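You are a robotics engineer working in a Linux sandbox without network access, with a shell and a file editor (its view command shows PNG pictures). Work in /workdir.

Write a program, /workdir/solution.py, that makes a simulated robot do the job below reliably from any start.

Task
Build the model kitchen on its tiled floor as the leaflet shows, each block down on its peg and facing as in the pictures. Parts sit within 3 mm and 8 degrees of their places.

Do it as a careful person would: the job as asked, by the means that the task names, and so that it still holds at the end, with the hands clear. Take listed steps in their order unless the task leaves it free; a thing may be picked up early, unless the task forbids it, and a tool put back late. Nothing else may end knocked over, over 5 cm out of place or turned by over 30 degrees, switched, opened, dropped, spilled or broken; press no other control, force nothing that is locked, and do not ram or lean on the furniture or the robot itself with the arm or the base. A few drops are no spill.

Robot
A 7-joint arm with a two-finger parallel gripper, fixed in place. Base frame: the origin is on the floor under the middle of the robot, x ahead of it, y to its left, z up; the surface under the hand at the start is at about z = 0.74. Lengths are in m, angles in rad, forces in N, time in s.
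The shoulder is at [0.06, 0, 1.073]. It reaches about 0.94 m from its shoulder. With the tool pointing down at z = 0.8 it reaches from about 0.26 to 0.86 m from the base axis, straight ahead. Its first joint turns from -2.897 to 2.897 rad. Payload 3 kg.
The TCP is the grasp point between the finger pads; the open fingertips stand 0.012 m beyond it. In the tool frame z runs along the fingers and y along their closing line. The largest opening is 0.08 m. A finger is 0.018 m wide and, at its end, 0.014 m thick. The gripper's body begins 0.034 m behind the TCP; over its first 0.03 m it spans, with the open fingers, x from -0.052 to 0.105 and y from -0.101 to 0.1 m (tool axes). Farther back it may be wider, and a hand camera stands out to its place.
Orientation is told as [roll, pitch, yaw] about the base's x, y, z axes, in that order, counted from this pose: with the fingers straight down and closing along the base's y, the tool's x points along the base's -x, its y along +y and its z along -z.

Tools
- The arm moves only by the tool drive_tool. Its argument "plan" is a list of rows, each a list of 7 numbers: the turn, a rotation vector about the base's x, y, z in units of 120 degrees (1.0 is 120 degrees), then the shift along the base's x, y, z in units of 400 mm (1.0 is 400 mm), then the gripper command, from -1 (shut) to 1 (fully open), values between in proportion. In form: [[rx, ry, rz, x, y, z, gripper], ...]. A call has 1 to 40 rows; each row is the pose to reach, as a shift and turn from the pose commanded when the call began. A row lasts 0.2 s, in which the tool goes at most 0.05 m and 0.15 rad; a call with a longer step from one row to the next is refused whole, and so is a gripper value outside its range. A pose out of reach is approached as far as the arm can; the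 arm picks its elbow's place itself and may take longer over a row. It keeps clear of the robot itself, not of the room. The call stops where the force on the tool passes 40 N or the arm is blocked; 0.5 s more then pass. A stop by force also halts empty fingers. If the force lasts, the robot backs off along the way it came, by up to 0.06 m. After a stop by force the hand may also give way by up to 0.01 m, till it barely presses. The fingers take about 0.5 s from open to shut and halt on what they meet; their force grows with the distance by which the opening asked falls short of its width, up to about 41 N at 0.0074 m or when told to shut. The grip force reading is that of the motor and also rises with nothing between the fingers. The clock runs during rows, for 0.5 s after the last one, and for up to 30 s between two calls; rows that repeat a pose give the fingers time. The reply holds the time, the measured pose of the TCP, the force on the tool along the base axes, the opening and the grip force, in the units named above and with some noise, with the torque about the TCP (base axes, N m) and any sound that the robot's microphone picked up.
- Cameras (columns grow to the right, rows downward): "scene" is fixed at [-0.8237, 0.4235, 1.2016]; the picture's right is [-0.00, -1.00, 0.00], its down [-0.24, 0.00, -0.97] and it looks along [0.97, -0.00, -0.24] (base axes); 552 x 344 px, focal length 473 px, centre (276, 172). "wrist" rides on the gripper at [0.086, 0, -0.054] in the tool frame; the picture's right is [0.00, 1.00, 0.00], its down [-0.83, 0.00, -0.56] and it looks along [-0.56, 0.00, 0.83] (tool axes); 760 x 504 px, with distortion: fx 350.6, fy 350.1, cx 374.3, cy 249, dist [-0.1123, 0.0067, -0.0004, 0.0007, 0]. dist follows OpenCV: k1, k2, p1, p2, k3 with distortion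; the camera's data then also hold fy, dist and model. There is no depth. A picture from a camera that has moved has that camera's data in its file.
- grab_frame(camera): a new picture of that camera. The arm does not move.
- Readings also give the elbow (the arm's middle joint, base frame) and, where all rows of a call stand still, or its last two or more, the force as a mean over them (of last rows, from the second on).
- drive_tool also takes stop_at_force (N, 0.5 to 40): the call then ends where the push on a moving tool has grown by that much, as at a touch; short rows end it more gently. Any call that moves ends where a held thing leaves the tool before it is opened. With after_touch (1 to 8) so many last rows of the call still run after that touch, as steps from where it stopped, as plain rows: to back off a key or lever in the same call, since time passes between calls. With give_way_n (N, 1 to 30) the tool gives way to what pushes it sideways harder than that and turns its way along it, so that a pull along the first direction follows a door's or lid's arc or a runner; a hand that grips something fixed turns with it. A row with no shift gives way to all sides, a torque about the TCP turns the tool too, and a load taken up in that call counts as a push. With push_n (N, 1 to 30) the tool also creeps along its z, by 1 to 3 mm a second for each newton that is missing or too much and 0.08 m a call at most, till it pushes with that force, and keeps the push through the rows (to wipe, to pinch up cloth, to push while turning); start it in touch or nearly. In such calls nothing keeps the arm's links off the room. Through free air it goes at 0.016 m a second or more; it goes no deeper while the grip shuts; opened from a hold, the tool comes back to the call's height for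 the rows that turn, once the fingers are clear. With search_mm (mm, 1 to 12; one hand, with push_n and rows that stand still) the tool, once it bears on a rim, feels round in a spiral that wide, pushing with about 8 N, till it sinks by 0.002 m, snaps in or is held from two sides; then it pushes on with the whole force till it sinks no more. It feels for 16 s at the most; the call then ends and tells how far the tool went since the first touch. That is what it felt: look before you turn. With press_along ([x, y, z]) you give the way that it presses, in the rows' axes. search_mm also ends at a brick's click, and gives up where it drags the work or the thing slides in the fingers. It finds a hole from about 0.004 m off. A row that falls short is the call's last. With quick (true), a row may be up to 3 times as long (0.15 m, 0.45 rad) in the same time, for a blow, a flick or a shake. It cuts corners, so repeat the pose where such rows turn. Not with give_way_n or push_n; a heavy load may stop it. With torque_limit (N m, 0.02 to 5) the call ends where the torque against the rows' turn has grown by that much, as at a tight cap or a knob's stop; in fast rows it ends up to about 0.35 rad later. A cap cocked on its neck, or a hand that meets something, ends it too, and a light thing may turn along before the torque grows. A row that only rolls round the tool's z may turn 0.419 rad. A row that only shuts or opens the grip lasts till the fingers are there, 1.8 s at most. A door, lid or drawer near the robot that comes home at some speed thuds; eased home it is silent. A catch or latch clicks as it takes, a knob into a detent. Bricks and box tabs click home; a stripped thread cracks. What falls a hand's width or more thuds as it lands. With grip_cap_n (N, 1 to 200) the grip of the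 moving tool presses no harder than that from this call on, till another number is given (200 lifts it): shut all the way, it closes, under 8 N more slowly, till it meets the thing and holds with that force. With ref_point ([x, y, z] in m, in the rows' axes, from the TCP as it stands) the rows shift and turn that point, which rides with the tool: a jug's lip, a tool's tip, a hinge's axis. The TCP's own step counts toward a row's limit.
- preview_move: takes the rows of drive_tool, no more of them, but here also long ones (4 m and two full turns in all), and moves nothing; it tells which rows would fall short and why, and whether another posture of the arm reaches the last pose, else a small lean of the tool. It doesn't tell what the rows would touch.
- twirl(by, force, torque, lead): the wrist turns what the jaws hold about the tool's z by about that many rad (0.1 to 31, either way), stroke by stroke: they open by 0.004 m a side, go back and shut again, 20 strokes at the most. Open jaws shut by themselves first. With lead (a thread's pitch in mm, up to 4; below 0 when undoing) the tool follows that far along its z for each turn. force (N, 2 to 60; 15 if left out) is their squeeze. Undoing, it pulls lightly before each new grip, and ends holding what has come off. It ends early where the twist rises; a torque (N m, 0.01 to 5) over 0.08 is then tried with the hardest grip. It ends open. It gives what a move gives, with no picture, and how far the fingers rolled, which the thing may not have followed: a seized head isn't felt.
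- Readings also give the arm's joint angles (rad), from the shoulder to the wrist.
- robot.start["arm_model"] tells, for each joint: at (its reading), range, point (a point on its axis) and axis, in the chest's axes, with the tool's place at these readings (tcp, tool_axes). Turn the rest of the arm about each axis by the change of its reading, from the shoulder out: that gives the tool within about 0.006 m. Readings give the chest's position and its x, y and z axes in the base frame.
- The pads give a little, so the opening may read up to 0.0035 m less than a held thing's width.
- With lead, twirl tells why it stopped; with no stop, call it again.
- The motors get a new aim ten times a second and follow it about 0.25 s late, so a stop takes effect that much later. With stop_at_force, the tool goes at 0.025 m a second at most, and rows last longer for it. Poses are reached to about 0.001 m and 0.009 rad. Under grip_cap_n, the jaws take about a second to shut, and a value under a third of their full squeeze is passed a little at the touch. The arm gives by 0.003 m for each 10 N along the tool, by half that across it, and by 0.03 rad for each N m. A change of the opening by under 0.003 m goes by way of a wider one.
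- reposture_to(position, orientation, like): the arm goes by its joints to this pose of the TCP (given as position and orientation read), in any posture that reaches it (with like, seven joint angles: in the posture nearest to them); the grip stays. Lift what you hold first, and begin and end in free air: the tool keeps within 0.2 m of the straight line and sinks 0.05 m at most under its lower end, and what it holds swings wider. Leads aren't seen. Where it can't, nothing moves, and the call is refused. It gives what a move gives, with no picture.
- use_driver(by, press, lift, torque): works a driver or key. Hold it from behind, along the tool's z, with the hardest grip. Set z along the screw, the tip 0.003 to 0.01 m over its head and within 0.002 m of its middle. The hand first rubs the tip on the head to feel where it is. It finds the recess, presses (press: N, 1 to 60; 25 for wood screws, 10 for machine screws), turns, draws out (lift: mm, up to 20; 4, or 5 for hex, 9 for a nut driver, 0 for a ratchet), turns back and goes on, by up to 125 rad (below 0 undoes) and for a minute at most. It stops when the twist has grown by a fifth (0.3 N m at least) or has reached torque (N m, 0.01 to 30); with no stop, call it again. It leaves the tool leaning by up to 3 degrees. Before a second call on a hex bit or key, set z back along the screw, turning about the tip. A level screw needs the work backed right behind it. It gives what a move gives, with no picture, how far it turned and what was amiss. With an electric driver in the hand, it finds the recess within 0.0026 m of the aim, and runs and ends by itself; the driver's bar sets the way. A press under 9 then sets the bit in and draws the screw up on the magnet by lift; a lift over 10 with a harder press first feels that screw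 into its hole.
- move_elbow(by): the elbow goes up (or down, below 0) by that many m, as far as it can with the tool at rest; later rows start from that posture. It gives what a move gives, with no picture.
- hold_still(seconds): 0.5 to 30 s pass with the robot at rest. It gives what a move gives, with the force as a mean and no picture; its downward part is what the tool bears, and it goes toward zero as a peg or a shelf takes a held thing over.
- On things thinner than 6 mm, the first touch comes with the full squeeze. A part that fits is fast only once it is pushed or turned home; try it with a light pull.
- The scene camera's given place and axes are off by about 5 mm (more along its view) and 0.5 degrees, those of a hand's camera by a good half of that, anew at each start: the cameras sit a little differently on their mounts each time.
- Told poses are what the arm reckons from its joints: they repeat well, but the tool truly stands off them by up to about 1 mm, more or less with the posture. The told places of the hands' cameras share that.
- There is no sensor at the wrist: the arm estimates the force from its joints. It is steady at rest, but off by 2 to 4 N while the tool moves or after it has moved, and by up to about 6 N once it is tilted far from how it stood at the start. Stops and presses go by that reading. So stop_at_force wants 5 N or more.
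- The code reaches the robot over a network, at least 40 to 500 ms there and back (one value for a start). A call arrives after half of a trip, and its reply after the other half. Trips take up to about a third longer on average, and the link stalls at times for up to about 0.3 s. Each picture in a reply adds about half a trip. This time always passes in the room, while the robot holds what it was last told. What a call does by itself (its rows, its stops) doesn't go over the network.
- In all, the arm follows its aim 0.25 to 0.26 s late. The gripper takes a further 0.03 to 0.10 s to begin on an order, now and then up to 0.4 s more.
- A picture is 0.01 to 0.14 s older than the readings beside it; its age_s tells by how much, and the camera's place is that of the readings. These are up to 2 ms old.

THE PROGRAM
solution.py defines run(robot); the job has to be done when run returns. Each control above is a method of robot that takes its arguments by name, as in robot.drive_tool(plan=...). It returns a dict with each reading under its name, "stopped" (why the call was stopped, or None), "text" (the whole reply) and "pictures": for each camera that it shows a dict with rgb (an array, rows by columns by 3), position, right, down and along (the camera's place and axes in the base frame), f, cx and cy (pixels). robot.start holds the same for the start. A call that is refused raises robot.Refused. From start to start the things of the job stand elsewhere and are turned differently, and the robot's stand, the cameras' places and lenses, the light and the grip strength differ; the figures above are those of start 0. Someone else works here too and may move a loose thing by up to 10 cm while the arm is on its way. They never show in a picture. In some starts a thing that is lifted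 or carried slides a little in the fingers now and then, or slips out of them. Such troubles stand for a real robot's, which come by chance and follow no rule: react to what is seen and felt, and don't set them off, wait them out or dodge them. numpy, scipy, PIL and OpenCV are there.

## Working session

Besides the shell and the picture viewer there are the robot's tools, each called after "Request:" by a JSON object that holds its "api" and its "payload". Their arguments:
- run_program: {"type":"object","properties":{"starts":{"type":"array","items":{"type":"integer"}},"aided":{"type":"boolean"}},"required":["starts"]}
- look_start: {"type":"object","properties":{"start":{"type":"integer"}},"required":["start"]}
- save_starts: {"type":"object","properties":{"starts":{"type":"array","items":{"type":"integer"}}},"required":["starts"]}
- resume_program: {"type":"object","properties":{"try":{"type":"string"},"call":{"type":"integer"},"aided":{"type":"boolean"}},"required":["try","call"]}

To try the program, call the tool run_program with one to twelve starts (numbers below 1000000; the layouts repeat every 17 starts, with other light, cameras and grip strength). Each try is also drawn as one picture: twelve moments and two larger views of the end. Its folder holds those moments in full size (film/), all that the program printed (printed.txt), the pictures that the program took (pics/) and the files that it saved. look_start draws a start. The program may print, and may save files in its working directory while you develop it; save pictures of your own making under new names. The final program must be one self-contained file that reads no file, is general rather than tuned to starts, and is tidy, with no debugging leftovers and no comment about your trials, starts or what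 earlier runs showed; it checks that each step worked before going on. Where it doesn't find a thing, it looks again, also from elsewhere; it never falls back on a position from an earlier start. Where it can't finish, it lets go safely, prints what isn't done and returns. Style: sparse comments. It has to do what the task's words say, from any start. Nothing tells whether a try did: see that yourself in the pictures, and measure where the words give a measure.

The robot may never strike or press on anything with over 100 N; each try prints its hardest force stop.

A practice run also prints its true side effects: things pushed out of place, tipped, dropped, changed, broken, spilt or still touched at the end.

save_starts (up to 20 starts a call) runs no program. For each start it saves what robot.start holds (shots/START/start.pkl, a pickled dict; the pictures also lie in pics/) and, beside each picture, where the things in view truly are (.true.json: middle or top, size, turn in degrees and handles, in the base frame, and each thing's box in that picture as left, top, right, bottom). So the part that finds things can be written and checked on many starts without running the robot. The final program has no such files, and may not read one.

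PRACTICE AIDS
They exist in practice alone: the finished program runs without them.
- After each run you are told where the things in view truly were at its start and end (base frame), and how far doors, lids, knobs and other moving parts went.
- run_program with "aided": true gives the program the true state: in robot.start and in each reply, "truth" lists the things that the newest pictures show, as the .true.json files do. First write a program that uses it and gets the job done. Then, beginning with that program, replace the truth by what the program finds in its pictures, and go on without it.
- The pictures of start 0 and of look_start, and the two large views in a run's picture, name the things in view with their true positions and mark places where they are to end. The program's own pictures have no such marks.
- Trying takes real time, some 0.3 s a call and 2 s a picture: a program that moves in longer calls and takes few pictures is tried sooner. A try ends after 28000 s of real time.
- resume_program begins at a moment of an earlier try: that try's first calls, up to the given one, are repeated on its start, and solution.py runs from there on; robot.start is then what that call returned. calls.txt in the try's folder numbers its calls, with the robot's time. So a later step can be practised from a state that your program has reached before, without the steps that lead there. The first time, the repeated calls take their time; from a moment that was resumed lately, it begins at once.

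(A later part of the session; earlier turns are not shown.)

```bash
cd /workdir; cat src/00_head.py src/10_parts.py src/20_view.py
```

```text
"""Builds the model kitchen of the leaflet on its tiled floor."""
import collections
import contextlib
import copy
import functools
import itertools
import math

import cv2
import numpy as np
from scipy import ndimage, special
from scipy.spatial.transform import Rotation

cv2.setNumThreads(1)

MM = 0.001
UP = np.array([0.0, 0.0, 1.0])
CORNERS = np.array(list(itertools.product((-1.0, 1.0), repeat=3)))


class Mishap(Exception):
    """A step did not work, and is to be tried again."""


class Unfinished(Exception):
    """The job can't be finished."""


# ---------------------------------------------------------------- geometry

def unit(v):
    return v / np.maximum(np.linalg.norm(v, axis=-1, keepdims=True), 1e-12)


def wrap(angle):
    return (angle + math.pi) % (2 * math.pi) - math.pi


def turn(w):
    return Rotation.from_rotvec(w).as_matrix()


def turn_z(angle):
    return turn(np.multiply.outer(angle, UP))


def turn_vector(R):
    return Rotation.from_matrix(R).as_rotvec()


def pose(R=np.eye(3), p=(0.0, 0.0, 0.0)):
    R, p = np.asarray(R), np.asarray(p)
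    T = np.zeros(np.broadcast_shapes(R.shape[:-2], p.shape[:-1]) + (4, 4))
    T[..., :3, :3], T[..., :3, 3], T[..., 3, 3] = R, p, 1.0
    return T


def inverse(T):
    R = np.swapaxes(T[..., :3, :3], -1, -2)
    return pose(R, -(R @ T[..., :3, 3:])[..., 0])


def apply(T, points):
    return np.asarray(points) @ np.swapaxes(T[..., :3, :3], -1, -2) + (T[:3, 3] if T.ndim == 2 else T[..., None, :3, 3])


def shifted(T, by):
    return pose(T[..., :3, :3], T[..., :3, 3] + by)


def backed(T, by):
    return shifted(T, -by * T[..., :3, 2])


def twisted(T, step, about):
    """T turned by step[3:] about a point and then shifted by step[:3]."""
    R = turn(step[..., 3:])
    return pose(R, about + step[..., :3] - R @ about) @ T


def grid(*axes):
    return np.stack(np.meshgrid(*axes, indexing="ij"), -1)


def heading(T):
    return math.atan2(T[1, 0], T[0, 0])


def angle_between(A, B):
    return float(np.linalg.norm(turn_vector(A[:3, :3] @ B[:3, :3].T)))


def distance(A, B):
    return np.linalg.norm(A[..., :3, 3] - B[..., :3, 3], axis=-1)


class Boxes:
    """Oriented boxes: their poses (n, 4, 4) and half sizes (n, 3)."""

    def __init__(self, poses=(), halves=()):
        self.poses = np.reshape(poses, (-1, 4, 4))
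        self.halves = np.reshape(halves, (-1, 3))

    @staticmethod
    def spanning(spans):
        spans = np.reshape(spans, (-1, 3, 2)) * MM
        return Boxes(pose(p=spans.mean(2)), np.abs(spans[..., 1] - spans[..., 0]) / 2)

    def __add__(self, other):
        return Boxes(np.concatenate([self.poses, other.poses]), np.concatenate([self.halves, other.halves]))

    def __len__(self):
        return len(self.halves)

    def __getitem__(self, index):
        return Boxes(self.poses[index], self.halves[index])

    def moved(self, T):
        return Boxes(T @ self.poses, self.halves)

    def grown(self, by):
        return Boxes(self.poses, self.halves + by)

    def corners(self):
        return apply(self.poses, CORNERS * self.halves[:, None]).reshape(-1, 3)

    def local(self, points):
        return (points - self.poses[:, None, :3, 3]) @ self.poses[:, :3, :3]

    def contain(self, points):
        return (np.abs(self.local(points)) <= self.halves[:, None]).all(2).any(0)

    def hide(self, eye, points):
        """Which of the points lie behind or inside a box, as seen from the eye."""
        middle = points.mean(0)
        sight, to_box = middle - eye, self.poses[:, :3, 3] - eye
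        along = np.clip(to_box @ sight / (sight @ sight), 0, 1)
        spread = np.linalg.norm(points - middle, axis=1).max()
        near = self[np.linalg.norm(to_box - along[:, None] * sight, axis=1) < spread + np.linalg.norm(self.halves, axis=1)]
        start = near.local(eye[None])
        step = 1 / (near.local(points) - start + 1e-12)
        centre, width = -start * step, np.abs(near.halves[:, None] * step)
        low, high = centre - width, centre + width
        enter = np.maximum(np.maximum(low[..., 0], low[..., 1]), low[..., 2])
        leave = np.minimum(np.minimum(high[..., 0], high[..., 1]), high[..., 2])
        return ((enter < leave) & (enter < 1) & (leave > 0)).any(0)

    def clearance(self, placements, others, cap=0.03):
        """For each placement of these boxes, a lower bound of their distance from the others."""
        result = np.full(len(placements), cap)
        mine = placements[:, None] @ self.poses
        offset = others.local(mine[..., :3, 3].reshape(-1, 3))
        rough = np.linalg.norm(np.maximum(np.abs(offset) - others.halves[:, None], 0), axis=2)
        j, k = np.nonzero(rough < np.tile(np.linalg.norm(self.halves, axis=1), len(placements)) + cap)
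        for s in range(0, len(j), 20000):
            jj, kk = j[s:s + 20000], k[s:s + 20000]
            R = np.swapaxes(others.poses[jj, :3, :3], 1, 2) @ mine.reshape(-1, 4, 4)[kk, :3, :3]
            t, a, b, A = offset[jj, kk], others.halves[jj], self.halves[kk % len(self)], np.abs(R)
            gap = np.maximum((np.abs(t) - a - (A @ b[..., None])[..., 0]).max(1),
                             (np.abs((t[:, None] @ R)[:, 0]) - b - (a[:, None] @ A)[:, 0]).max(1))
            u, v = [1, 2, 0], [2, 0, 1]
            cross = (np.abs(t[:, v, None] * R[:, u] - t[:, u, None] * R[:, v])
                     - a[:, u, None] * A[:, v] - a[:, v, None] * A[:, u]
                     - b[:, None, u] * A[:, :, v] - b[:, None, v] * A[:, :, u])
            sine = np.sqrt(np.maximum(1 - R * R, 1e-9))
            gap = np.maximum(gap, np.where(sine > 0.02, cross / sine, -1.0).max((1, 2)))
            np.minimum.at(result, kk // len(self), gap)
        return result


def join(groups):
    return sum(groups, Boxes())


# ---------------------------------------------------------------- the kit and its leaflet (sizes in mm)

PEG_HEIGHT = 5


def block(width, depth, low, high, x=0.0, y=0.0):
    return x - width / 2, x + width / 2, y - depth / 2, y + depth / 2, low, high


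def peg(level, x=0.0, y=0.0, width=14, depth=14):
    return block(width, depth, level, level + PEG_HEIGHT, x, y)


ROW, ISLAND_ROW, MIDDLE, ISLAND_MIDDLE = 62.0, -50.0, 20.5, -30.5
FLOOR_PEGS = [(x, ROW) for x in (-118.5, -77.5, -36.5, MIDDLE, 77.5, 118.5)] + [(ISLAND_MIDDLE + x, ISLAND_ROW) for x in (-51, 0, 51)]
FLOOR = Boxes.spanning([block(290, 190, -15, 0)] + [peg(0, x, y) for x, y in FLOOR_PEGS])
TILE_LINES = ([((x, -94, 0), (x, 94, 0), UP, True) for x in range(-120, 121, 40)]
              + [((-144, y, 0), (144, y, 0), UP, True) for y in range(-80, 81, 40)])
BENCH_HEIGHT, MAT_LEVEL, TABLE_LEVEL, TRAY_HEIGHT = 0.74, -0.015, -0.025, 0.06
WORK_MAT, MAT_LABEL = Boxes.spanning(block(900, 320, -10, 0)), Boxes.spanning(block(106, 23, -1, 0, -387, -147))
LEAFLET = Boxes.spanning(block(420, 3, 0, 300, y=1.5))


# ---------------------------------------------------------------- pictures

HIDDEN, THING, WOOD, MAT = range(4)
WOOD_HUE, MAT_HUE = (0.073, -0.173), (-0.37, -0.153)


def tint(rgb):
    """Red and blue against green, as logarithms, and the logarithm of green."""
    r, g, b = np.moveaxis(np.log(np.asarray(rgb, np.float32) + 6), -1, 0)
    return np.stack([r - g, b - g, g], -1)


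def has_hue(tints, hue, least, aside):
    along = tints[..., :2] @ np.float32(hue) / np.dot(hue, hue)
    return (along > least) & (along < 2.3) & (np.abs(tints[..., :2] @ unit(np.float32([-hue[1], hue[0]]))) < aside)


class View:
    """A picture with its camera. `mount` corrects the told place of the camera; `grey` is the tiled floor's tint."""

    def __init__(self, picture, mount=np.eye(4), blind=Boxes(), grey=None):
        self.rgb, self.grey = np.ascontiguousarray(picture["rgb"], dtype=np.uint8), grey
        axes = Rotation.from_matrix(np.array([picture["right"], picture["down"], picture["along"]]).T).as_matrix()
        self.told = pose(axes, picture["position"])
        self.T = self.told @ mount
        self.focal = np.array([picture["f"], picture.get("fy", picture["f"])])
        self.centre = np.array([picture["cx"], picture["cy"]])
        self.dist = np.array(picture.get("dist", np.zeros(5)), dtype=float)
        self.size = np.array(self.rgb.shape[1::-1])
        self.free = cv2.circle(np.zeros(self.rgb.shape[:2], np.uint8), self.centre.astype(int), int(1.17 * self.focal[0]), 1, -1)
        self.free[self.silhouette(blind.moved(self.told))] = 0

    @property
    def eye(self):
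        return self.T[:3, 3]

    def within(self, frame):
        """The same picture, for points that are given in another frame."""
        view = copy.copy(self)
        view.T = inverse(frame) @ self.T
        return view

    def project(self, points):
        q = (points - self.eye) @ self.T[:3, :3]
        depth = np.maximum(q[..., 2], 1e-4)
        x, y = np.clip(q[..., 0] / depth, -4, 4), np.clip(q[..., 1] / depth, -4, 4)
        k1, k2, p1, p2, k3 = self.dist
        r2 = np.minimum(x * x + y * y, 2.6)
        gain = 1 + r2 * (k1 + r2 * (k2 + r2 * k3)) + 2 * (p1 * y + p2 * x)
        return np.stack([x * gain + p2 * r2, y * gain + p1 * r2], -1) * self.focal + self.centre

    def slope(self, points):
        """How the pixel of each point changes as the point moves: (n, 2, 3)."""
        uv = self.project(points[:, None] + np.vstack([np.zeros(3), np.eye(3) * 1e-5]))
        return np.swapaxes(uv[:, 1:] - uv[:, :1], 1, 2) / 1e-5

    def rays(self, uv):
        K = np.array([[self.focal[0], 0, self.centre[0]], [0, self.focal[1], self.centre[1]], [0, 0, 1]])
        xy = cv2.undistortPointsIter(np.reshape(uv, (-1, 1, 2)).astype(float), K, self.dist, None, None, (3, 30, 1e-6))
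        return np.column_stack([xy[:, 0], np.ones(len(xy))]) @ self.T[:3, :3].T

    def on_level(self, uv, z):
        rays = self.rays(uv)
        return self.eye + rays * ((z - self.eye[2]) / np.minimum(rays[:, 2], -1e-3))[:, None]

    def silhouette(self, boxes):
        mask = np.zeros(self.rgb.shape[:2], np.uint8)
        for box in boxes.corners().reshape(-1, 8, 3):
            outline = self.project((box[:, None] + box).reshape(-1, 3) / 2)
            cv2.fillConvexPoly(mask, cv2.convexHull(np.clip(outline, -3000, 3000).astype(np.int32)), 1)
        return mask > 0

    def lookup(self, image, uv):
        """The image's values at the nearest pixels, and 0 outside of it."""
        u, v = (uv[..., 0] + 0.5).astype(np.int32), (uv[..., 1] + 0.5).astype(np.int32)
        inside = (u >= 4) & (v >= 4) & (u < self.size[0] - 4) & (v < self.size[1] - 4)
        values = image[v * inside, u * inside]
        return values * inside.reshape(inside.shape + (1,) * (image.ndim - 2))

    def shows(self, uv):
        return self.lookup(self.free, uv) > 0

    def colours(self, uv):
        grid = np.reshape(uv, (len(uv), -1, 2)).astype(np.float32)
        values = cv2.remap(self.rgb, grid, None, cv2.INTER_LINEAR, borderMode=cv2.BORDER_REPLICATE)
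        return values.reshape(uv.shape[:-1] + (3,)).astype(np.float32)

    def flattened(self, T, xs, ys):
        """The picture laid onto the plane z = 0 of a frame, and where it shows that plane."""
        uv = self.project(apply(T, grid(xs, ys, [0.0])[:, :, 0]))
        return self.colours(uv), self.shows(uv)

    def tints(self):
        return (tint(cv2.GaussianBlur(self.rgb.astype(np.float32), (0, 0), 1.0)) - self.grey).astype(np.float16)

    def cover(self):
        """Each pixel as HIDDEN by the hand, taken by a THING, or bare WOOD or MAT."""
        tints = self.tints.astype(np.float32)
        return np.uint8(np.select([has_hue(tints, WOOD_HUE, 0.6, 0.1), has_hue(tints, MAT_HUE, 0.55, 0.13)], [WOOD, MAT], THING) * self.free)

    def edge_map(self):
        """At half size, for six directions: how near each pixel is to an edge that runs that way."""
        image = cv2.GaussianBlur(self.rgb.astype(np.float32), (0, 0), 1.1)
        image = np.log(image + 30)
        dx, dy = cv2.Sobel(image, -1, 1, 0), cv2.Sobel(image, -1, 0, 1)
        xx, yy, xy = (dx * dx).sum(2), (dy * dy).sum(2), (dx * dy).sum(2)
        power, angle = xx + yy, 0.5 * np.arctan2(2 * xy, xx - yy)
        crest = cv2.Canny(*(np.int16(1000 * np.sqrt(power) * f(angle)) for f in (np.cos, np.sin)), 60, 110, L2gradient=True)
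        near_thing = cv2.dilate(cv2.morphologyEx(np.uint8(self.cover == THING), cv2.MORPH_OPEN, np.ones((3, 3))), np.ones((5, 5)))
        strength = 255 * power / (power + 0.035) * (crest > 0) * self.free * (0.35 + 0.65 * near_thing)
        layers = []
        for k in range(6):
            layer = np.uint8(strength * (np.abs(np.sin(angle - k * math.pi / 6)) > 0.92))
            for radius in range(7):
                shape = cv2.getStructuringElement(cv2.MORPH_CROSS if radius % 2 else cv2.MORPH_RECT, (3, 3))
                layer = np.maximum(layer, cv2.subtract(cv2.dilate(layer, shape), 30))
            layers.append(np.where(self.free, np.maximum(layer, 1), 0)[::2, ::2])
        return np.pad(np.array(layers), ((0, 0), (1, 1), (1, 1)))

    def find_edges(self, points, tangents, thin, reach):
        """Searches across each model edge for an edge (or a thin dark line) in the picture.

        Returns the offsets in pixels, their strengths and how the offsets change as the points move."""
        uv, slope = self.project(points), self.slope(points)
        along = unit((slope @ tangents[..., None])[..., 0])
        across = along[:, ::-1] * (-1, 1)
        steps = np.arange(-math.ceil(reach) - 3, math.ceil(reach) + 4)
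        strip = (uv[:, None, None] + steps[:, None, None] * across[:, None, None]
                 + np.array([-2.0, 0.0, 2.0])[:, None] * along[:, None, None])
        profile = self.colours(strip).sum(2) / 3
        level = profile[:, 2:-2].sum(2) / 3
        contrast = np.linalg.norm(profile[:, 3:-1] - profile[:, 1:-3], axis=2)
        dip = np.maximum((profile[:, 4:] + profile[:, :-4]).sum(2) / 3 - 2 * level, 0)
        contrast = np.where(thin[:, None], dip, contrast)
        left, middle, right = contrast[:, :-2], contrast[:, 1:-1], contrast[:, 2:]
        offset = steps[3:-3] + np.clip(0.5 * (right - left) / np.maximum(2 * middle - left - right, 1e-6), -0.5, 0.5)
        ratio = (middle / (level[:, 1:-1] + 40) / 0.09) ** 2
        strength = ratio / (1 + ratio) * (middle >= left) * (middle >= right) * (np.abs(offset) <= reach)
        best = np.argmax(strength * ratio ** 0.1 * np.exp(-(offset / reach) ** 2), axis=1)
        rows = np.arange(len(best))
        return offset[rows, best], strength[rows, best], (across[:, None] @ slope)[:, 0]


class Outline:
    """Sample points along the edges of a shape, with the faces that meet there. Round things show only their silhouettes."""

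    def __init__(self, boxes, spacing, lines=(), tubes=(), core=Boxes()):
        segments = []
        for T, half in zip(boxes.poses, boxes.halves):
            for a in range(3):
                for s, t in itertools.product((-1, 1), repeat=2):
                    n1, n2 = s * T[:3, (a + 1) % 3], t * T[:3, (a + 2) % 3]
                    middle = T[:3, 3] + n1 * half[(a + 1) % 3] + n2 * half[(a + 2) % 3]
                    if half[a] > 3.1 * MM:
                        segments.append((middle, T[:3, a] * half[a], n1, n2, False, False))
        for start, end, normal, thin in lines:
            segments.append((np.add(start, end) * MM / 2, np.subtract(end, start) * MM / 2, normal, normal, thin, False))
        for start, end, radius in tubes:
            middle, half = np.add(start, end) * MM / 2, np.subtract(end, start) * MM / 2
            normals = turn(np.outer(np.arange(25) * math.pi / 12, unit(half))) @ (1, 0, 0)
            segments += [(middle + radius * MM * normals[k], half, normals[k - 1], normals[k + 1], False, True) for k in range(1, 24, 2)]
        rows = []
        for middle, half, *traits in segments:
            length = np.linalg.norm(half)
            n = max(2, round(2 * length / spacing))
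            rows += [(middle + half * (1 - min(0.3, MM / length)) * ((2 * k + 1) / n - 1), half / length, *traits) for k in range(n)]
        self.points, self.tangents, self.n1, self.n2, self.thin, self.smooth = (np.array(column) for column in zip(*rows))
        self.solid, self.size = (boxes + core).grown(-0.3 * MM), len(rows) - 0.75 * self.smooth.sum()

    def near(self, point, radius):
        outline, kept = copy.copy(self), np.linalg.norm(self.points - point, axis=1) < radius
        for name in ("points", "tangents", "n1", "n2", "thin", "smooth"):
            setattr(outline, name, getattr(self, name)[kept])
        return outline

    def visible(self, view, T, others=Boxes()):
        """Indices of the samples in sight, and which of those lie on the silhouette."""
        eye = apply(inverse(T), view.eye)
        sight = unit(eye - self.points)
        a, b = (sight * self.n1).sum(1), (sight * self.n2).sum(1)
        front, back = np.maximum(a, b), np.minimum(a, b)
        facing = np.where(self.smooth, front * back < 0, (front > 0.1) & (np.abs(back - 0.05) > 0.05))
        index = np.flatnonzero(facing & view.shows(view.project(apply(T, self.points))))
        if len(index):
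            index = index[~(self.solid + others.moved(inverse(T))).hide(eye, self.points[index] + sight[index] * 0.6 * MM)]
        return index, back[index] < 0


def edge_rows(outline, T, view, index, reach, about):
    """Weighted linear equations for a small motion of T that brings its edges onto the picture's."""
    points = apply(T, outline.points[index])
    offset, strength, slope = view.find_edges(points, outline.tangents[index] @ T[:3, :3].T, outline.thin[index], reach)
    return np.hstack([slope, np.cross(points - about, slope)]), offset, strength


def robust_step(J, offset, strength, scale, stiffness, pull):
    """Solves J step = offset, outliers aside, against springs that pull the step towards `pull`."""
    step = np.zeros(J.shape[1])
    for spread in (2.0, 1.3, 1.0, 1.0):
        weighted = J.T * (strength / (1 + ((offset - J @ step) / (scale * spread)) ** 2) ** 2)
        step = np.linalg.solve(weighted @ J + np.diag(stiffness), weighted @ offset + stiffness * pull)
    return step


LOOSE, SNUG, TIGHT = np.repeat([0.02, 0.4], 3), np.repeat([0.003, 0.08], 3), np.repeat([0.001, 0.01], 3)
SLIDING = np.array([1, 1, 0.01, 0.01, 0.01, 1])


def fit(outline, T, views, others=Boxes(), reaches=(6, 4, 3, 2), play=LOOSE):
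    """Refines a pose on the edges in the views; `play` is how far each coordinate is expected to be off."""
    about = apply(T, outline.points.mean(0))
    total = np.zeros(6)
    for reach in reaches:
        seen = [(view, outline.visible(view, T, others)[0]) for view in views]
        rows = [edge_rows(outline, T, view, index, reach, about + total[:3]) for view, index in seen if len(index)]
        if not rows:
            break
        J, offset, strength = (np.concatenate(column) for column in zip(*rows))
        step = robust_step(J, offset, strength, 0.4 * reach, (0.5 * reach / play) ** 2, -total)
        T = twisted(T, step, about + total[:3])
        total += step
    return T


def agreement(outline, T, views, others=Boxes(), reach=1.5):
    """The share of the edges in sight that the pictures bear out, and how much of them is in sight."""
    found = expected = 0.0
    for view in views:
        index, silhouette = outline.visible(view, T, others)
        if len(index):
            _, offset, strength = edge_rows(outline, T, view, index, reach + 0.5, T[:3, 3])
            weight = np.where(silhouette, 1.0, 0.5)
            found += weight @ (strength * np.exp(-0.5 * (offset / reach) ** 2))
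            expected += weight.sum()
    return found / (expected + 1.0), expected


def support(outline, T, views, others):
    """Like the agreement, but higher for a pose that accounts for more edges."""
    share, amount = agreement(outline, T, views, others)
    return 1.6 * (share - 0.3) * amount / outline.size


BOX_EDGES = np.array([(i, j) for i, j in itertools.combinations(range(8), 2) if np.abs(CORNERS[i] - CORNERS[j]).sum() == 2])
EDGE_MIDDLES = CORNERS[BOX_EDGES].mean(1)


def rough_score(half, views, poses):
    """For many poses of a box: how much of its edges lies near edges in the pictures."""
    if len(poses) > 3000:
        return np.concatenate([rough_score(half, views, poses[i:i + 3000]) for i in range(0, len(poses), 3000)])
    points = apply(poses, np.vstack([CORNERS, EDGE_MIDDLES]) * half)
    found, expected = np.zeros(len(poses)), np.full(len(poses), 30.0)
    for view in views:
        eye = ((view.eye - poses[:, None, :3, 3]) @ poses[:, :3, :3]).astype(np.float32)
        faces = ((eye * np.float32(EDGE_MIDDLES) > half) @ np.ones(3, np.float32))
        uv = np.float32(view.project(points) / 2 + 1.5)
        first, middle, last = uv[:, BOX_EDGES[:, 0]], uv[:, 8:], uv[:, BOX_EDGES[:, 1]]
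        du, dv = np.moveaxis(last - first, -1, 0)
        weight = np.minimum(np.hypot(du, dv), 45) * np.float32([0, 1, 0.5])[faces.astype(int)]
        layer = np.rint(np.arctan2(dv, du) * (6 / math.pi) + 12).astype(np.int32) % 6
        _, rows, columns = view.edge_map.shape
        for at in (0.75 * first + 0.25 * middle, 0.25 * first + 0.75 * middle, 0.25 * last + 0.75 * middle, 0.75 * last + 0.25 * middle):
            u, v = np.clip(at[..., 0], 0, columns - 1).astype(np.int32), np.clip(at[..., 1], 0, rows - 1).astype(np.int32)
            near = view.edge_map.take((layer * rows + v) * columns + u)
            found += (weight * near).sum(1) / 255
            expected += (weight * (near > 0)).sum(1)
    return found / expected


def climb(score, half, poses, spread, rounds=7, tries=40):
    """Moves each pose of a box to where its score is higher, by random steps that shrink."""
    random = np.random.default_rng(0)
    for k in range(rounds):
        steps = random.normal(size=(len(poses), tries, 6)) * np.repeat(spread, 3) * 0.76 ** k * (random.random((len(poses), tries, 6)) < 0.6)
        steps[:, 0] = 0
        pivots = apply(poses, random.uniform(-1, 1, (tries, 3)) * half)
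        R = turn(steps[..., 3:].reshape(-1, 3)).reshape(len(poses), tries, 3, 3)
        moved = pose(R, pivots + steps[..., :3] - (R @ pivots[..., None])[..., 0]) @ poses[:, None]
        scores = score(moved.reshape(-1, 4, 4)).reshape(len(poses), tries)
        poses = moved[np.arange(len(poses)), scores.argmax(1)]
    return poses, scores.max(1)
```

```bash
cd /workdir; cat src/25_bench.py src/28_kinds.py
```

```text
# ---------------------------------------------------------------- the bench

FLOOR_OUTLINE = Outline(FLOOR, 0.005, TILE_LINES)


def find_floor(view, level):
    """The pose of the tiled floor, from the pattern of its orange pegs, and how clearly its faintest pegs show."""
    cell = 0.003
    axis = np.arange(-0.45, 0.45, cell)
    frame = pose(p=view.on_level(view.centre, level + 0.005)[0])
    colours, seen = view.flattened(frame, axis, axis)
    warmth = tint(colours) @ np.float32([1, -1, 0])
    spots = np.clip(cv2.GaussianBlur(warmth, (0, 0), 1.3) - ndimage.maximum_filter(
        cv2.GaussianBlur(warmth, (0, 0), 1.0), footprint=np.abs(np.hypot(*np.mgrid[-7:8, -7:8]) - 6.3) < 0.5), 0, 0.25)
    spots = np.pad(cv2.dilate(spots * seen, np.ones((3, 3))) + cv2.GaussianBlur(spots * seen, (0, 0), 1.2), 50)
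    pegs, n, best = np.column_stack([FLOOR_PEGS, np.zeros(9)]) * MM, len(axis), (-1, None, None)
    for yaw in np.radians(np.arange(0, 360, 2)):
        values = np.array([spots[i:i + n, j:j + n] for i, j, _ in np.rint(pegs @ turn_z(yaw).T / cell).astype(int) + 50])
        i, j = np.unravel_index(values.sum(0).argmax(), (n, n))
        if values[:, i, j].sum() > best[0]:
            best = values[:, i, j].sum(), np.sort(values[:, i, j])[1], frame @ pose(turn_z(yaw), (axis[i], axis[j], -0.005))
    return best[2], best[1]


def calibrate(views, floor):
    """Finds the camera's error on its mount together with the floor's pose; the views are corrected."""
    mount, total = inverse(views[0].told) @ views[0].T, np.zeros(12)
    play = np.r_[0.02, 0.02, 0.01, 1e-4, 1e-4, 0.1, np.full(3, 0.005), np.full(3, 0.008)]
    for reach in (10, 7, 5, 3, 2, 2):
        rows = []
        for view in views:
            index = FLOOR_OUTLINE.visible(view, floor)[0]
            J, offset, strength = edge_rows(FLOOR_OUTLINE, floor, view, index, reach, floor[:3, 3])
            about_eye = J[:, 3:] + np.cross(floor[:3, 3] - view.eye, J[:, :3])
            rows.append((np.hstack([J, -J[:, :3] @ view.T[:3, :3], -about_eye @ view.T[:3, :3]]), offset, strength))
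        step = robust_step(*(np.concatenate(column) for column in zip(*rows)), 0.4 * reach, (3 / play) ** 2, -total)
        floor, mount, total = twisted(floor, step[:6], floor[:3, 3]), mount @ pose(turn(step[9:]), step[6:9]), total + step
        for view in views:
            view.T = view.told @ mount
    return floor, mount


def floor_grey(views, floor):
    points = apply(floor, grid(np.arange(-0.13, 0.13, 0.01), np.arange(-0.08, 0.08, 0.01), [0.0]).reshape(-1, 3))
    pixels = [(view, view.project(points)) for view in views]
    return np.median(np.concatenate([tint(view.colours(uv))[view.shows(uv)] for view, uv in pixels]), axis=0)


def share(views, points, classes):
    """For each point, the share of the pictures showing it in which it falls on these classes of pixel."""
    cover = np.array([view.lookup(view.cover, view.project(points)) for view in views])
    return np.isin(cover, classes).sum(0) / np.maximum((cover != HIDDEN).sum(0), 1)


def bounding_box(points, low, high):
    """The smallest upright box round some points of the plane; its x runs along its longer side."""
    centre, size, angle = cv2.minAreaRect(np.float32(points))
    T = pose(turn_z(math.radians(angle + 90 * (size[1] > size[0]))), (*centre, (low + high) / 2))
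    return Boxes(T, (max(size) / 2, min(size) / 2, (high - low) / 2))


class Bench:
    """The things that stay in place. Its frame lies on the mat, with x along the bench and y away from the robot."""

    def __init__(self, views, floor, shoulder):
        axis = np.arange(-0.7, 0.7, 0.004)
        cells = grid(axis, axis, [MAT_LEVEL])[:, :, 0]
        green = ndimage.binary_opening(share(views, apply(floor, cells), [MAT]) > 0.3, iterations=2)
        labels = ndimage.label(green | (np.abs(cells[..., :2]) < FLOOR.halves[0, :2] + 0.03).all(2))[0]
        T = floor @ bounding_box(cells[green & (labels == labels[len(axis) // 2, len(axis) // 2])][:, :2], MAT_LEVEL, MAT_LEVEL).poses[0]
        T = T @ pose(turn_z(math.pi * (T[:3, 1] @ (T[:3, 3] - shoulder) < 0)))
        self.frame = fit(Outline(WORK_MAT, 0.01), T, views, reaches=(16, 10, 6, 4, 3), play=np.array([0.02, 0.02, 1e-5, 1e-5, 1e-5, 0.03]))
        self.mat = WORK_MAT.moved(self.frame)
        self.floor, self.leaflet, self.trays = floor, Boxes(), Boxes()
        self.table = Boxes.spanning(block(2000, 1200, -60, -10, y=380)).moved(self.frame)

    def fixtures(self):
        return FLOOR.moved(self.floor) + self.mat + self.table + self.leaflet + self.trays

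    def backdrop(self):
        """The fixtures that are neither wood nor mat."""
        return self.leaflet + self.trays + FLOOR[:1].grown(-0.002).moved(self.floor)

    def occluders(self):
        return self.backdrop() + (self.mat + self.table).grown(-0.001)

    def level(self, points, margin=0.0, parts=()):
        """The height of the ground or of the built parts under each point, with all these wider by a margin."""
        grounds = (self.mat + self.tops(parts)).grown(margin * (1 - UP))
        under = (np.abs(grounds.local(points)[..., :2]) <= grounds.halves[:, None, :2]).all(2)
        return np.where(under, (grounds.poses[:, 2, 3] + grounds.halves[:, 2])[:, None], self.floor[2, 3] + TABLE_LEVEL).max(0)

    def tops(self, parts):
        """The floor and the bodies of the built parts."""
        return FLOOR[:1].moved(self.floor) + join(part.kind.body.moved(part.T) for part in parts if part.slot)

    def find_leaflet(self, views):
        """The leaflet leans back behind the mat; the space behind it counts as solid."""
        places = grid(np.arange(-0.3, 0.3, 0.006), np.arange(0.1, 0.32, 0.005), [-0.003]).reshape(-1, 3)
        poses = self.frame @ pose(turn([-math.pi / 6, 0, 0]), places) @ LEAFLET.poses[0]
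        score = functools.partial(rough_score, LEAFLET.halves[0], views)
        poses, scores = climb(score, LEAFLET.halves[0], poses[np.argsort(-score(poses))[:8]], (0.004, 0.015))
        self.leaflet = Boxes(poses[scores.argmax()] @ pose(p=(0, 0.06, 0)), LEAFLET.halves + (0, 0.06, 0))

    def find_surroundings(self, views):
        """The table's front and ends, and the trays: wide things that hide the wood behind the mat."""
        xs, ys = np.arange(-1.0, 1.0, 0.005), np.arange(-0.35, 0.5, 0.005)
        cells = grid(xs, ys, [TABLE_LEVEL - MAT_LEVEL])[:, :, 0]
        bare = ndimage.binary_opening(share(views, apply(self.frame, cells), [WOOD, MAT]) > 0.5, iterations=3)
        front = ys[np.argmax(bare[np.abs(xs) < 0.4].mean(0) > 0.5)]
        left, right = xs[bare[:, (ys > 0) & (ys < 0.2)].mean(1) > 0.5][[0, -1]]
        self.table = Boxes.spanning(np.array([left, right, front, 0.6, -0.06, -0.01]) / MM).moved(self.frame)
        taken = share(views, apply(self.frame, cells + TRAY_HEIGHT * UP), [THING]) > 0.8
        taken &= ~ndimage.binary_erosion(bare) & (cells[..., 0] > left + 0.01) & (cells[..., 0] < right - 0.01) & (cells[..., 1] > 0.1)
        beside = np.abs(self.leaflet.local(apply(self.frame, cells.reshape(-1, 3)))[0, :, 0]) > LEAFLET.halves[0, 0] + 0.1
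        labels, n = ndimage.label(ndimage.binary_opening(ndimage.binary_fill_holes(taken) & beside.reshape(taken.shape), np.ones((17, 17))))
        self.trays = join(bounding_box(cells[labels == k + 1][:, :2], -0.01, TRAY_HEIGHT - 0.01) for k in range(n)).grown(0.003).moved(self.frame)


# ---------------------------------------------------------------- the blocks and their places (sizes in mm)

QUARTER_TURNS = np.rint(Rotation.create_group("O").as_matrix())
CREAM, WHITE, BLACK = (-0.02, -0.02, 0.36), (-0.035, 0.03, 0.5), (-0.04, 0.07, -0.85)


class Pattern:
    """Marks on one face of a block: printed ones that change its brightness, or pegs, which change its hue."""

    def __init__(self, half, lean, marks, raised, trust):
        R = turn([lean, 0, 0])
        self.half, self.raised, self.trust = np.abs(R.T) @ half, raised, trust
        self.frame, self.marks = pose(R, R[:, 2] * self.half[2]), np.array(marks) * (MM, MM, MM, MM, 1)

    def measure(self, T, view, others):
        """How strongly the marks show if the block lies thus (1: as printed), the spread of that figure, and how squarely they are seen."""
        frame = T @ self.frame
        eye = apply(inverse(frame), view.eye) - (self.marks[:, :2].mean(), self.marks[:, 2:4].mean(), 0)
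        sight = unit(eye)
        if sight[2] < 0.22:
            return None
        pixel = np.linalg.norm(eye) / view.focal[0] / np.sqrt(1 - sight[:2] ** 2)
        inner = self.half[:2] - 0.6 * MM - 1.3 * pixel
        axes = [np.linspace(-r, r, max(3, int(2 * r / max(step, 0.5 * MM)))) for r, step in zip(inner, pixel)]
        points = apply(frame, grid(*axes, [0.0]).reshape(-1, 3))
        uv = view.project(points)
        seen = view.shows(uv) & ~others.hide(view.eye, points)
        if inner.min() < 2 * MM or seen.mean() < 0.3:
            return None
        shift = -self.raised * 0.7 * PEG_HEIGHT * MM * sight[:2] / sight[2]
        spans = [[special.ndtr((axis - mark[2 * k] - shift[k]) / blur) - special.ndtr((axis - mark[2 * k + 1] - shift[k]) / blur)
                  for k, (axis, blur) in enumerate(zip(axes, np.hypot(pixel, 0.4 * MM)))] for mark in self.marks]
        model = sum(mark[4] * np.outer(*span) for mark, span in zip(self.marks, spans)).ravel()
        colours = view.colours(uv)
        actual = tint(colours) @ (1, -1, 0) if self.raised else np.log(colours @ (0.6, 0.3, 0.1) + 6)
        actual = actual * (-1 if self.raised and np.median(tint(colours)[:, 1]) < -0.6 else 1)
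        shading = np.polynomial.legendre.legvander2d(*(grid(*axes) / inner).reshape(-1, 2).T, (2, 2 if self.raised else 4))[seen]
        both = np.column_stack([model, actual])[seen]
        model, actual = (both - shading @ np.linalg.lstsq(shading, both, rcond=1e-4)[0]).T
        power = model @ model + 1e-9
        strength = model @ actual / power
        return strength, 2.7 * np.std(actual - np.clip(strength, 0, 1.5) * model) / math.sqrt(power), sight[2]

    def evidence(self, T, view, others):
        """The log odds that the marks are there. Seen at a slant, they fade in the gloss."""
        strength, spread, facing = self.measure(T, view, others) or (0.0, 100.0, 1.0)
        usual = min(2 * facing - 0.3, 1.0)
        there, absent = (1.6 * spread) ** 2 + 0.3 ** 2, (1.6 * spread) ** 2 + 0.08 ** 2
        strength = np.clip(strength, 0.0, 1.3 + spread)
        odds = 0.5 * ((strength - 0.06) ** 2 / absent - (strength - usual) ** 2 / there + math.log(absent / there))
        return self.trust * math.asinh(odds / self.trust)


class Kind:
    """A kind of block. Its frame lies in the middle of its body, with the front towards -y.

    The sizes are given from its foot. Marks are rectangles (from, to, from, to, change of log brightness)."""

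    def __init__(self, name, size, colour, extras=(), front=(), top=(), holes=((0, 0, 15, 15),), likenesses=1, tubes=(), handles=Boxes()):
        self.name, self.colour = name, np.float32(colour)
        self.half = np.array(size) * MM / 2
        self.boxes = Boxes.spanning([block(*size[:2], 0, size[2]), *extras]).moved(pose(p=-self.half * UP))
        self.body, self.extras = self.boxes[:1], self.boxes[1:]
        panels = [[(x, y, size[2] / 2) for x, y in ((a, c), (b, c), (b, d), (a, d))] for a, b, c, d, dark in top if dark < -1]
        lines = [(panel[k - 1], panel[k], UP, False) for panel in panels for k in range(4)]
        face = [[(x, -size[1] / 2, z - size[2] / 2) for x, z in ((a, c), (b, c), (b, d), (a, d))] for a, b, c, d, _ in front]
        marks = [(*corners[:2], (0, -1, 0), True) for corners in face if corners[2][2] - corners[1][2] < 0.55]
        marks += [(corners[k - 1], corners[k], (0, -1, 0), False) for corners in face for k in range(4) if np.ptp(corners, axis=0)[::2].min() > 15]
        self.plain, self.outline = Outline(self.body, 0.003), Outline(self.boxes, 0.002, lines)
        self.marked = Outline(self.boxes, 0.002, lines + marks)
        if tubes:
            tubes = [(np.subtract(a, self.half * UP / MM), np.subtract(b, self.half * UP / MM), r) for a, b, r in tubes]
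            circle = turn_z(np.linspace(0, 2 * math.pi, 17))[:, 0]
            rims = [(b + r * u, b + r * v, UP, False) for _, b, r in tubes if r > 5 for u, v in zip(circle, circle[1:])]
            self.outline = self.marked = Outline(self.body, 0.0015, rims, tubes, self.extras.grown(-0.6 * MM))
        self.pegs = self.extras[[span[5] - span[4] == PEG_HEIGHT for span in extras] or slice(0)]
        self.handles = handles.moved(pose(p=-self.half * UP))
        self.likenesses = pose(turn_z(np.arange(likenesses) * 2 * math.pi / likenesses))
        front = [(a, b, c - size[2] / 2, d - size[2] / 2, dark) for a, b, c, d, dark in front]
        foot = [(x - w / 2, x + w / 2, -y - d / 2, -y + d / 2, -0.5) for x, y, w, d in holes]
        pegs = [(*span[:4], 0.3) for span in extras if span[5] - span[4] == PEG_HEIGHT]
        self.patterns = [Pattern(self.half, *face) for face in ((math.pi / 2, front, False, 6), (0, top, False, 6),
                                                                (0, pegs, True, 6), (math.pi, foot, False, 1.5)) if face[1]]

    def probes(self):
        """Points inside the block and just outside of it, with weights that add up to 1 and to -1."""
        cells = grid(*[np.arange(-0.0385, 0.04, 0.0035)] * 3).reshape(-1, 3)
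        extras = apply(self.extras.poses, grid(*[(-0.6, 0, 0.6)] * 3).reshape(-1, 3) * self.extras.halves[:, None]).reshape(-1, 3)
        groups = [cells[self.body.contain(cells) & ~self.body.grown(-0.004).contain(cells)], extras[::2],
                  cells[self.boxes.grown(0.0062).contain(cells) & ~self.boxes.grown(0.0027).contain(cells)][::3]]
        return np.vstack(groups), np.concatenate([np.full(len(g), w / len(g)) for g, w in zip(groups, (0.6, 0.4, -1))])

    def turns(self, within):
        """The quarter turns that leave the body's shape as it is, to within so much."""
        return QUARTER_TURNS[np.abs(np.abs(QUARTER_TURNS) @ self.half - self.half).max(1) <= within / 2 + 1e-9]


def line(half, level, width=1.0, dark=-0.9):
    return -half, half, level - width / 2, level + width / 2, dark


def door(level, dark):
    return [line(16, level - 3, 1, dark), line(20, level, 0.5, dark), line(16, level + 3, 1, dark), line(20, 5.4, 0.4, -0.5)]


WIDE = Kind("wide drawer", (72, 40, 52), CREAM, [peg(52)], [line(28, 48.7, 0.7), line(35, 25.7, 0.4), line(28, 22.3, 0.7)])
LOW = Kind("low drawer", (40, 40, 33), CREAM, [peg(33)], [line(15, 29.5, dark=-0.6), line(19, 5, 0.4, -0.5)])
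HOB = Kind("hob", (72, 40, 10), WHITE, [peg(10, 0, 13, 30, 6)], top=[(-28.7, 28.7, -18.5, 3.9, -1.2)])
SPLASHBACK = Kind("splashback", (72, 14, 34), (-0.1, -0.77, 0.1), [peg(34, 0, 0, 30, 6)], holes=[(0, 0, 31, 7)], likenesses=2)
HOOD = Kind("hood", (58, 22, 36), (-0.05, 0.05, 0.3), [block(20, 16, 36, 50, y=3)],
            [line(22, 7.5), line(22, 28)] + [(x - w, x + w, 7.5, 28, -0.9) for x, w in ((-21.5, 0.5), (0, 1), (21.5, 0.5))], holes=[(0, 4, 31, 7)])
OVEN = Kind("oven", (40, 40, 70), (0.0, 0.02, 0.05), [peg(70)],
            [line(18.6, 67.1, 3.7), line(16.2, 47.2, 25.4), line(18.6, 28.3, 3.8), line(16.2, 11.8, 18.5)])
COFFEE = Kind("coffee machine", (40, 40, 70), BLACK, [peg(70)],
              [line(14.8, 52.4, 21.9, 0.8), line(3, 57.7, 11.5, -0.8), line(20, 18.6, 37.2, 0.6), line(18.6, 33.6, 3.8, -0.6), line(16.2, 14.3, 23.4, -0.6)])
CUPBOARD = Kind("cupboard", (40, 40, 44), CREAM, front=[line(15, 3.5, dark=-0.4)])
LARDER = Kind("larder", (40, 40, 147), CREAM, front=door(67.5, -0.8))
FRIDGE = Kind("fridge", (40, 40, 147), (-0.2, 0.15, 0.1), front=door(58.3, -0.55))
ISLAND = Kind("island unit", (50, 46, 51), (0.0, -0.01, -0.45), [peg(51)], [line(24, z, 0.6, -0.35) for z in (4.5, 20, 35.5)])
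ISLAND_TOP = Kind("island top", (158, 54, 11), WHITE, [peg(11, -50, 4.5), peg(11, 47.2, -16, 6, 6)],
                  top=[(32.5, 62, -3.5, 18.5, -0.4)], holes=[(x, 0, 15, 15) for x in (-51, 0, 51)])
SCALE = Kind("scale", (23.8, 25.7, 9.7), (-0.04, 0.05, -1.0), [block(15, 15, 9.7, 15.8)], likenesses=2, tubes=[((0, 0, 9.7), (0, 0, 15.8), 9.25)],
             handles=join(Boxes.spanning(block(18.5, 8, 9.7, 15.8)).moved(pose(turn_z(k * math.pi / 8))) for k in range(8)))
SPOUT = [(0, 0, 11.8), (0, 0, 27), (0, 3, 29.3), (0, 12, 30), (0, 14.3, 28), (0, 14.3, 23.5)]
TAP = Kind("tap", (14, 14, 11.8), (-0.02, 0.02, -0.1), [block(3.8, 3.8, 11.8, 30), block(3.8, 15, 28, 31.8, y=7.5), block(3.4, 3.4, 23.5, 30, y=14.3)],
           holes=[(0, 0, 7, 7)], tubes=[(a, b, 2.0) for a, b in zip(SPOUT, SPOUT[1:])], handles=Boxes.spanning(block(4, 13, 17, 32, y=3.5)))
SMALL = (SCALE, TAP)


class Slot:
    """A place in the kitchen, in the floor's frame, and the slot whose peg it sits on."""

    def __init__(self, kind, x, y, on=None):
        self.kind, self.on = kind, on
        foot = np.zeros(3) if on is None else on.T[:3, 3] + on.kind.half * UP
        self.T = pose(p=foot + (x * MM, y * MM, kind.half[2]))


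def leaflet_steps():
    lows = [Slot(LOW, x, ROW) for x in (-36.5, 77.5)]
    wide = Slot(WIDE, MIDDLE, ROW)
    hob = Slot(HOB, 0, 0, wide)
    splashback = Slot(SPLASHBACK, 0, 13, hob)
    machines = [Slot(OVEN, 0, 0, lows[0]), Slot(COFFEE, 0, 0, lows[1])]
    units = [Slot(ISLAND, ISLAND_MIDDLE + x, ISLAND_ROW) for x in (-51, 0, 51)]
    top = Slot(ISLAND_TOP, 0, 0, units[1])
    return [wide, *lows, hob, splashback, Slot(HOOD, 0, -4, splashback), *machines, *(Slot(CUPBOARD, 0, 0, slot) for slot in machines),
            Slot(FRIDGE, -77.5, ROW), Slot(LARDER, -118.5, ROW), Slot(LARDER, 118.5, ROW), *units, top,
            Slot(TAP, 47.2, -16, top), Slot(SCALE, -50, 4.5, top)]
```

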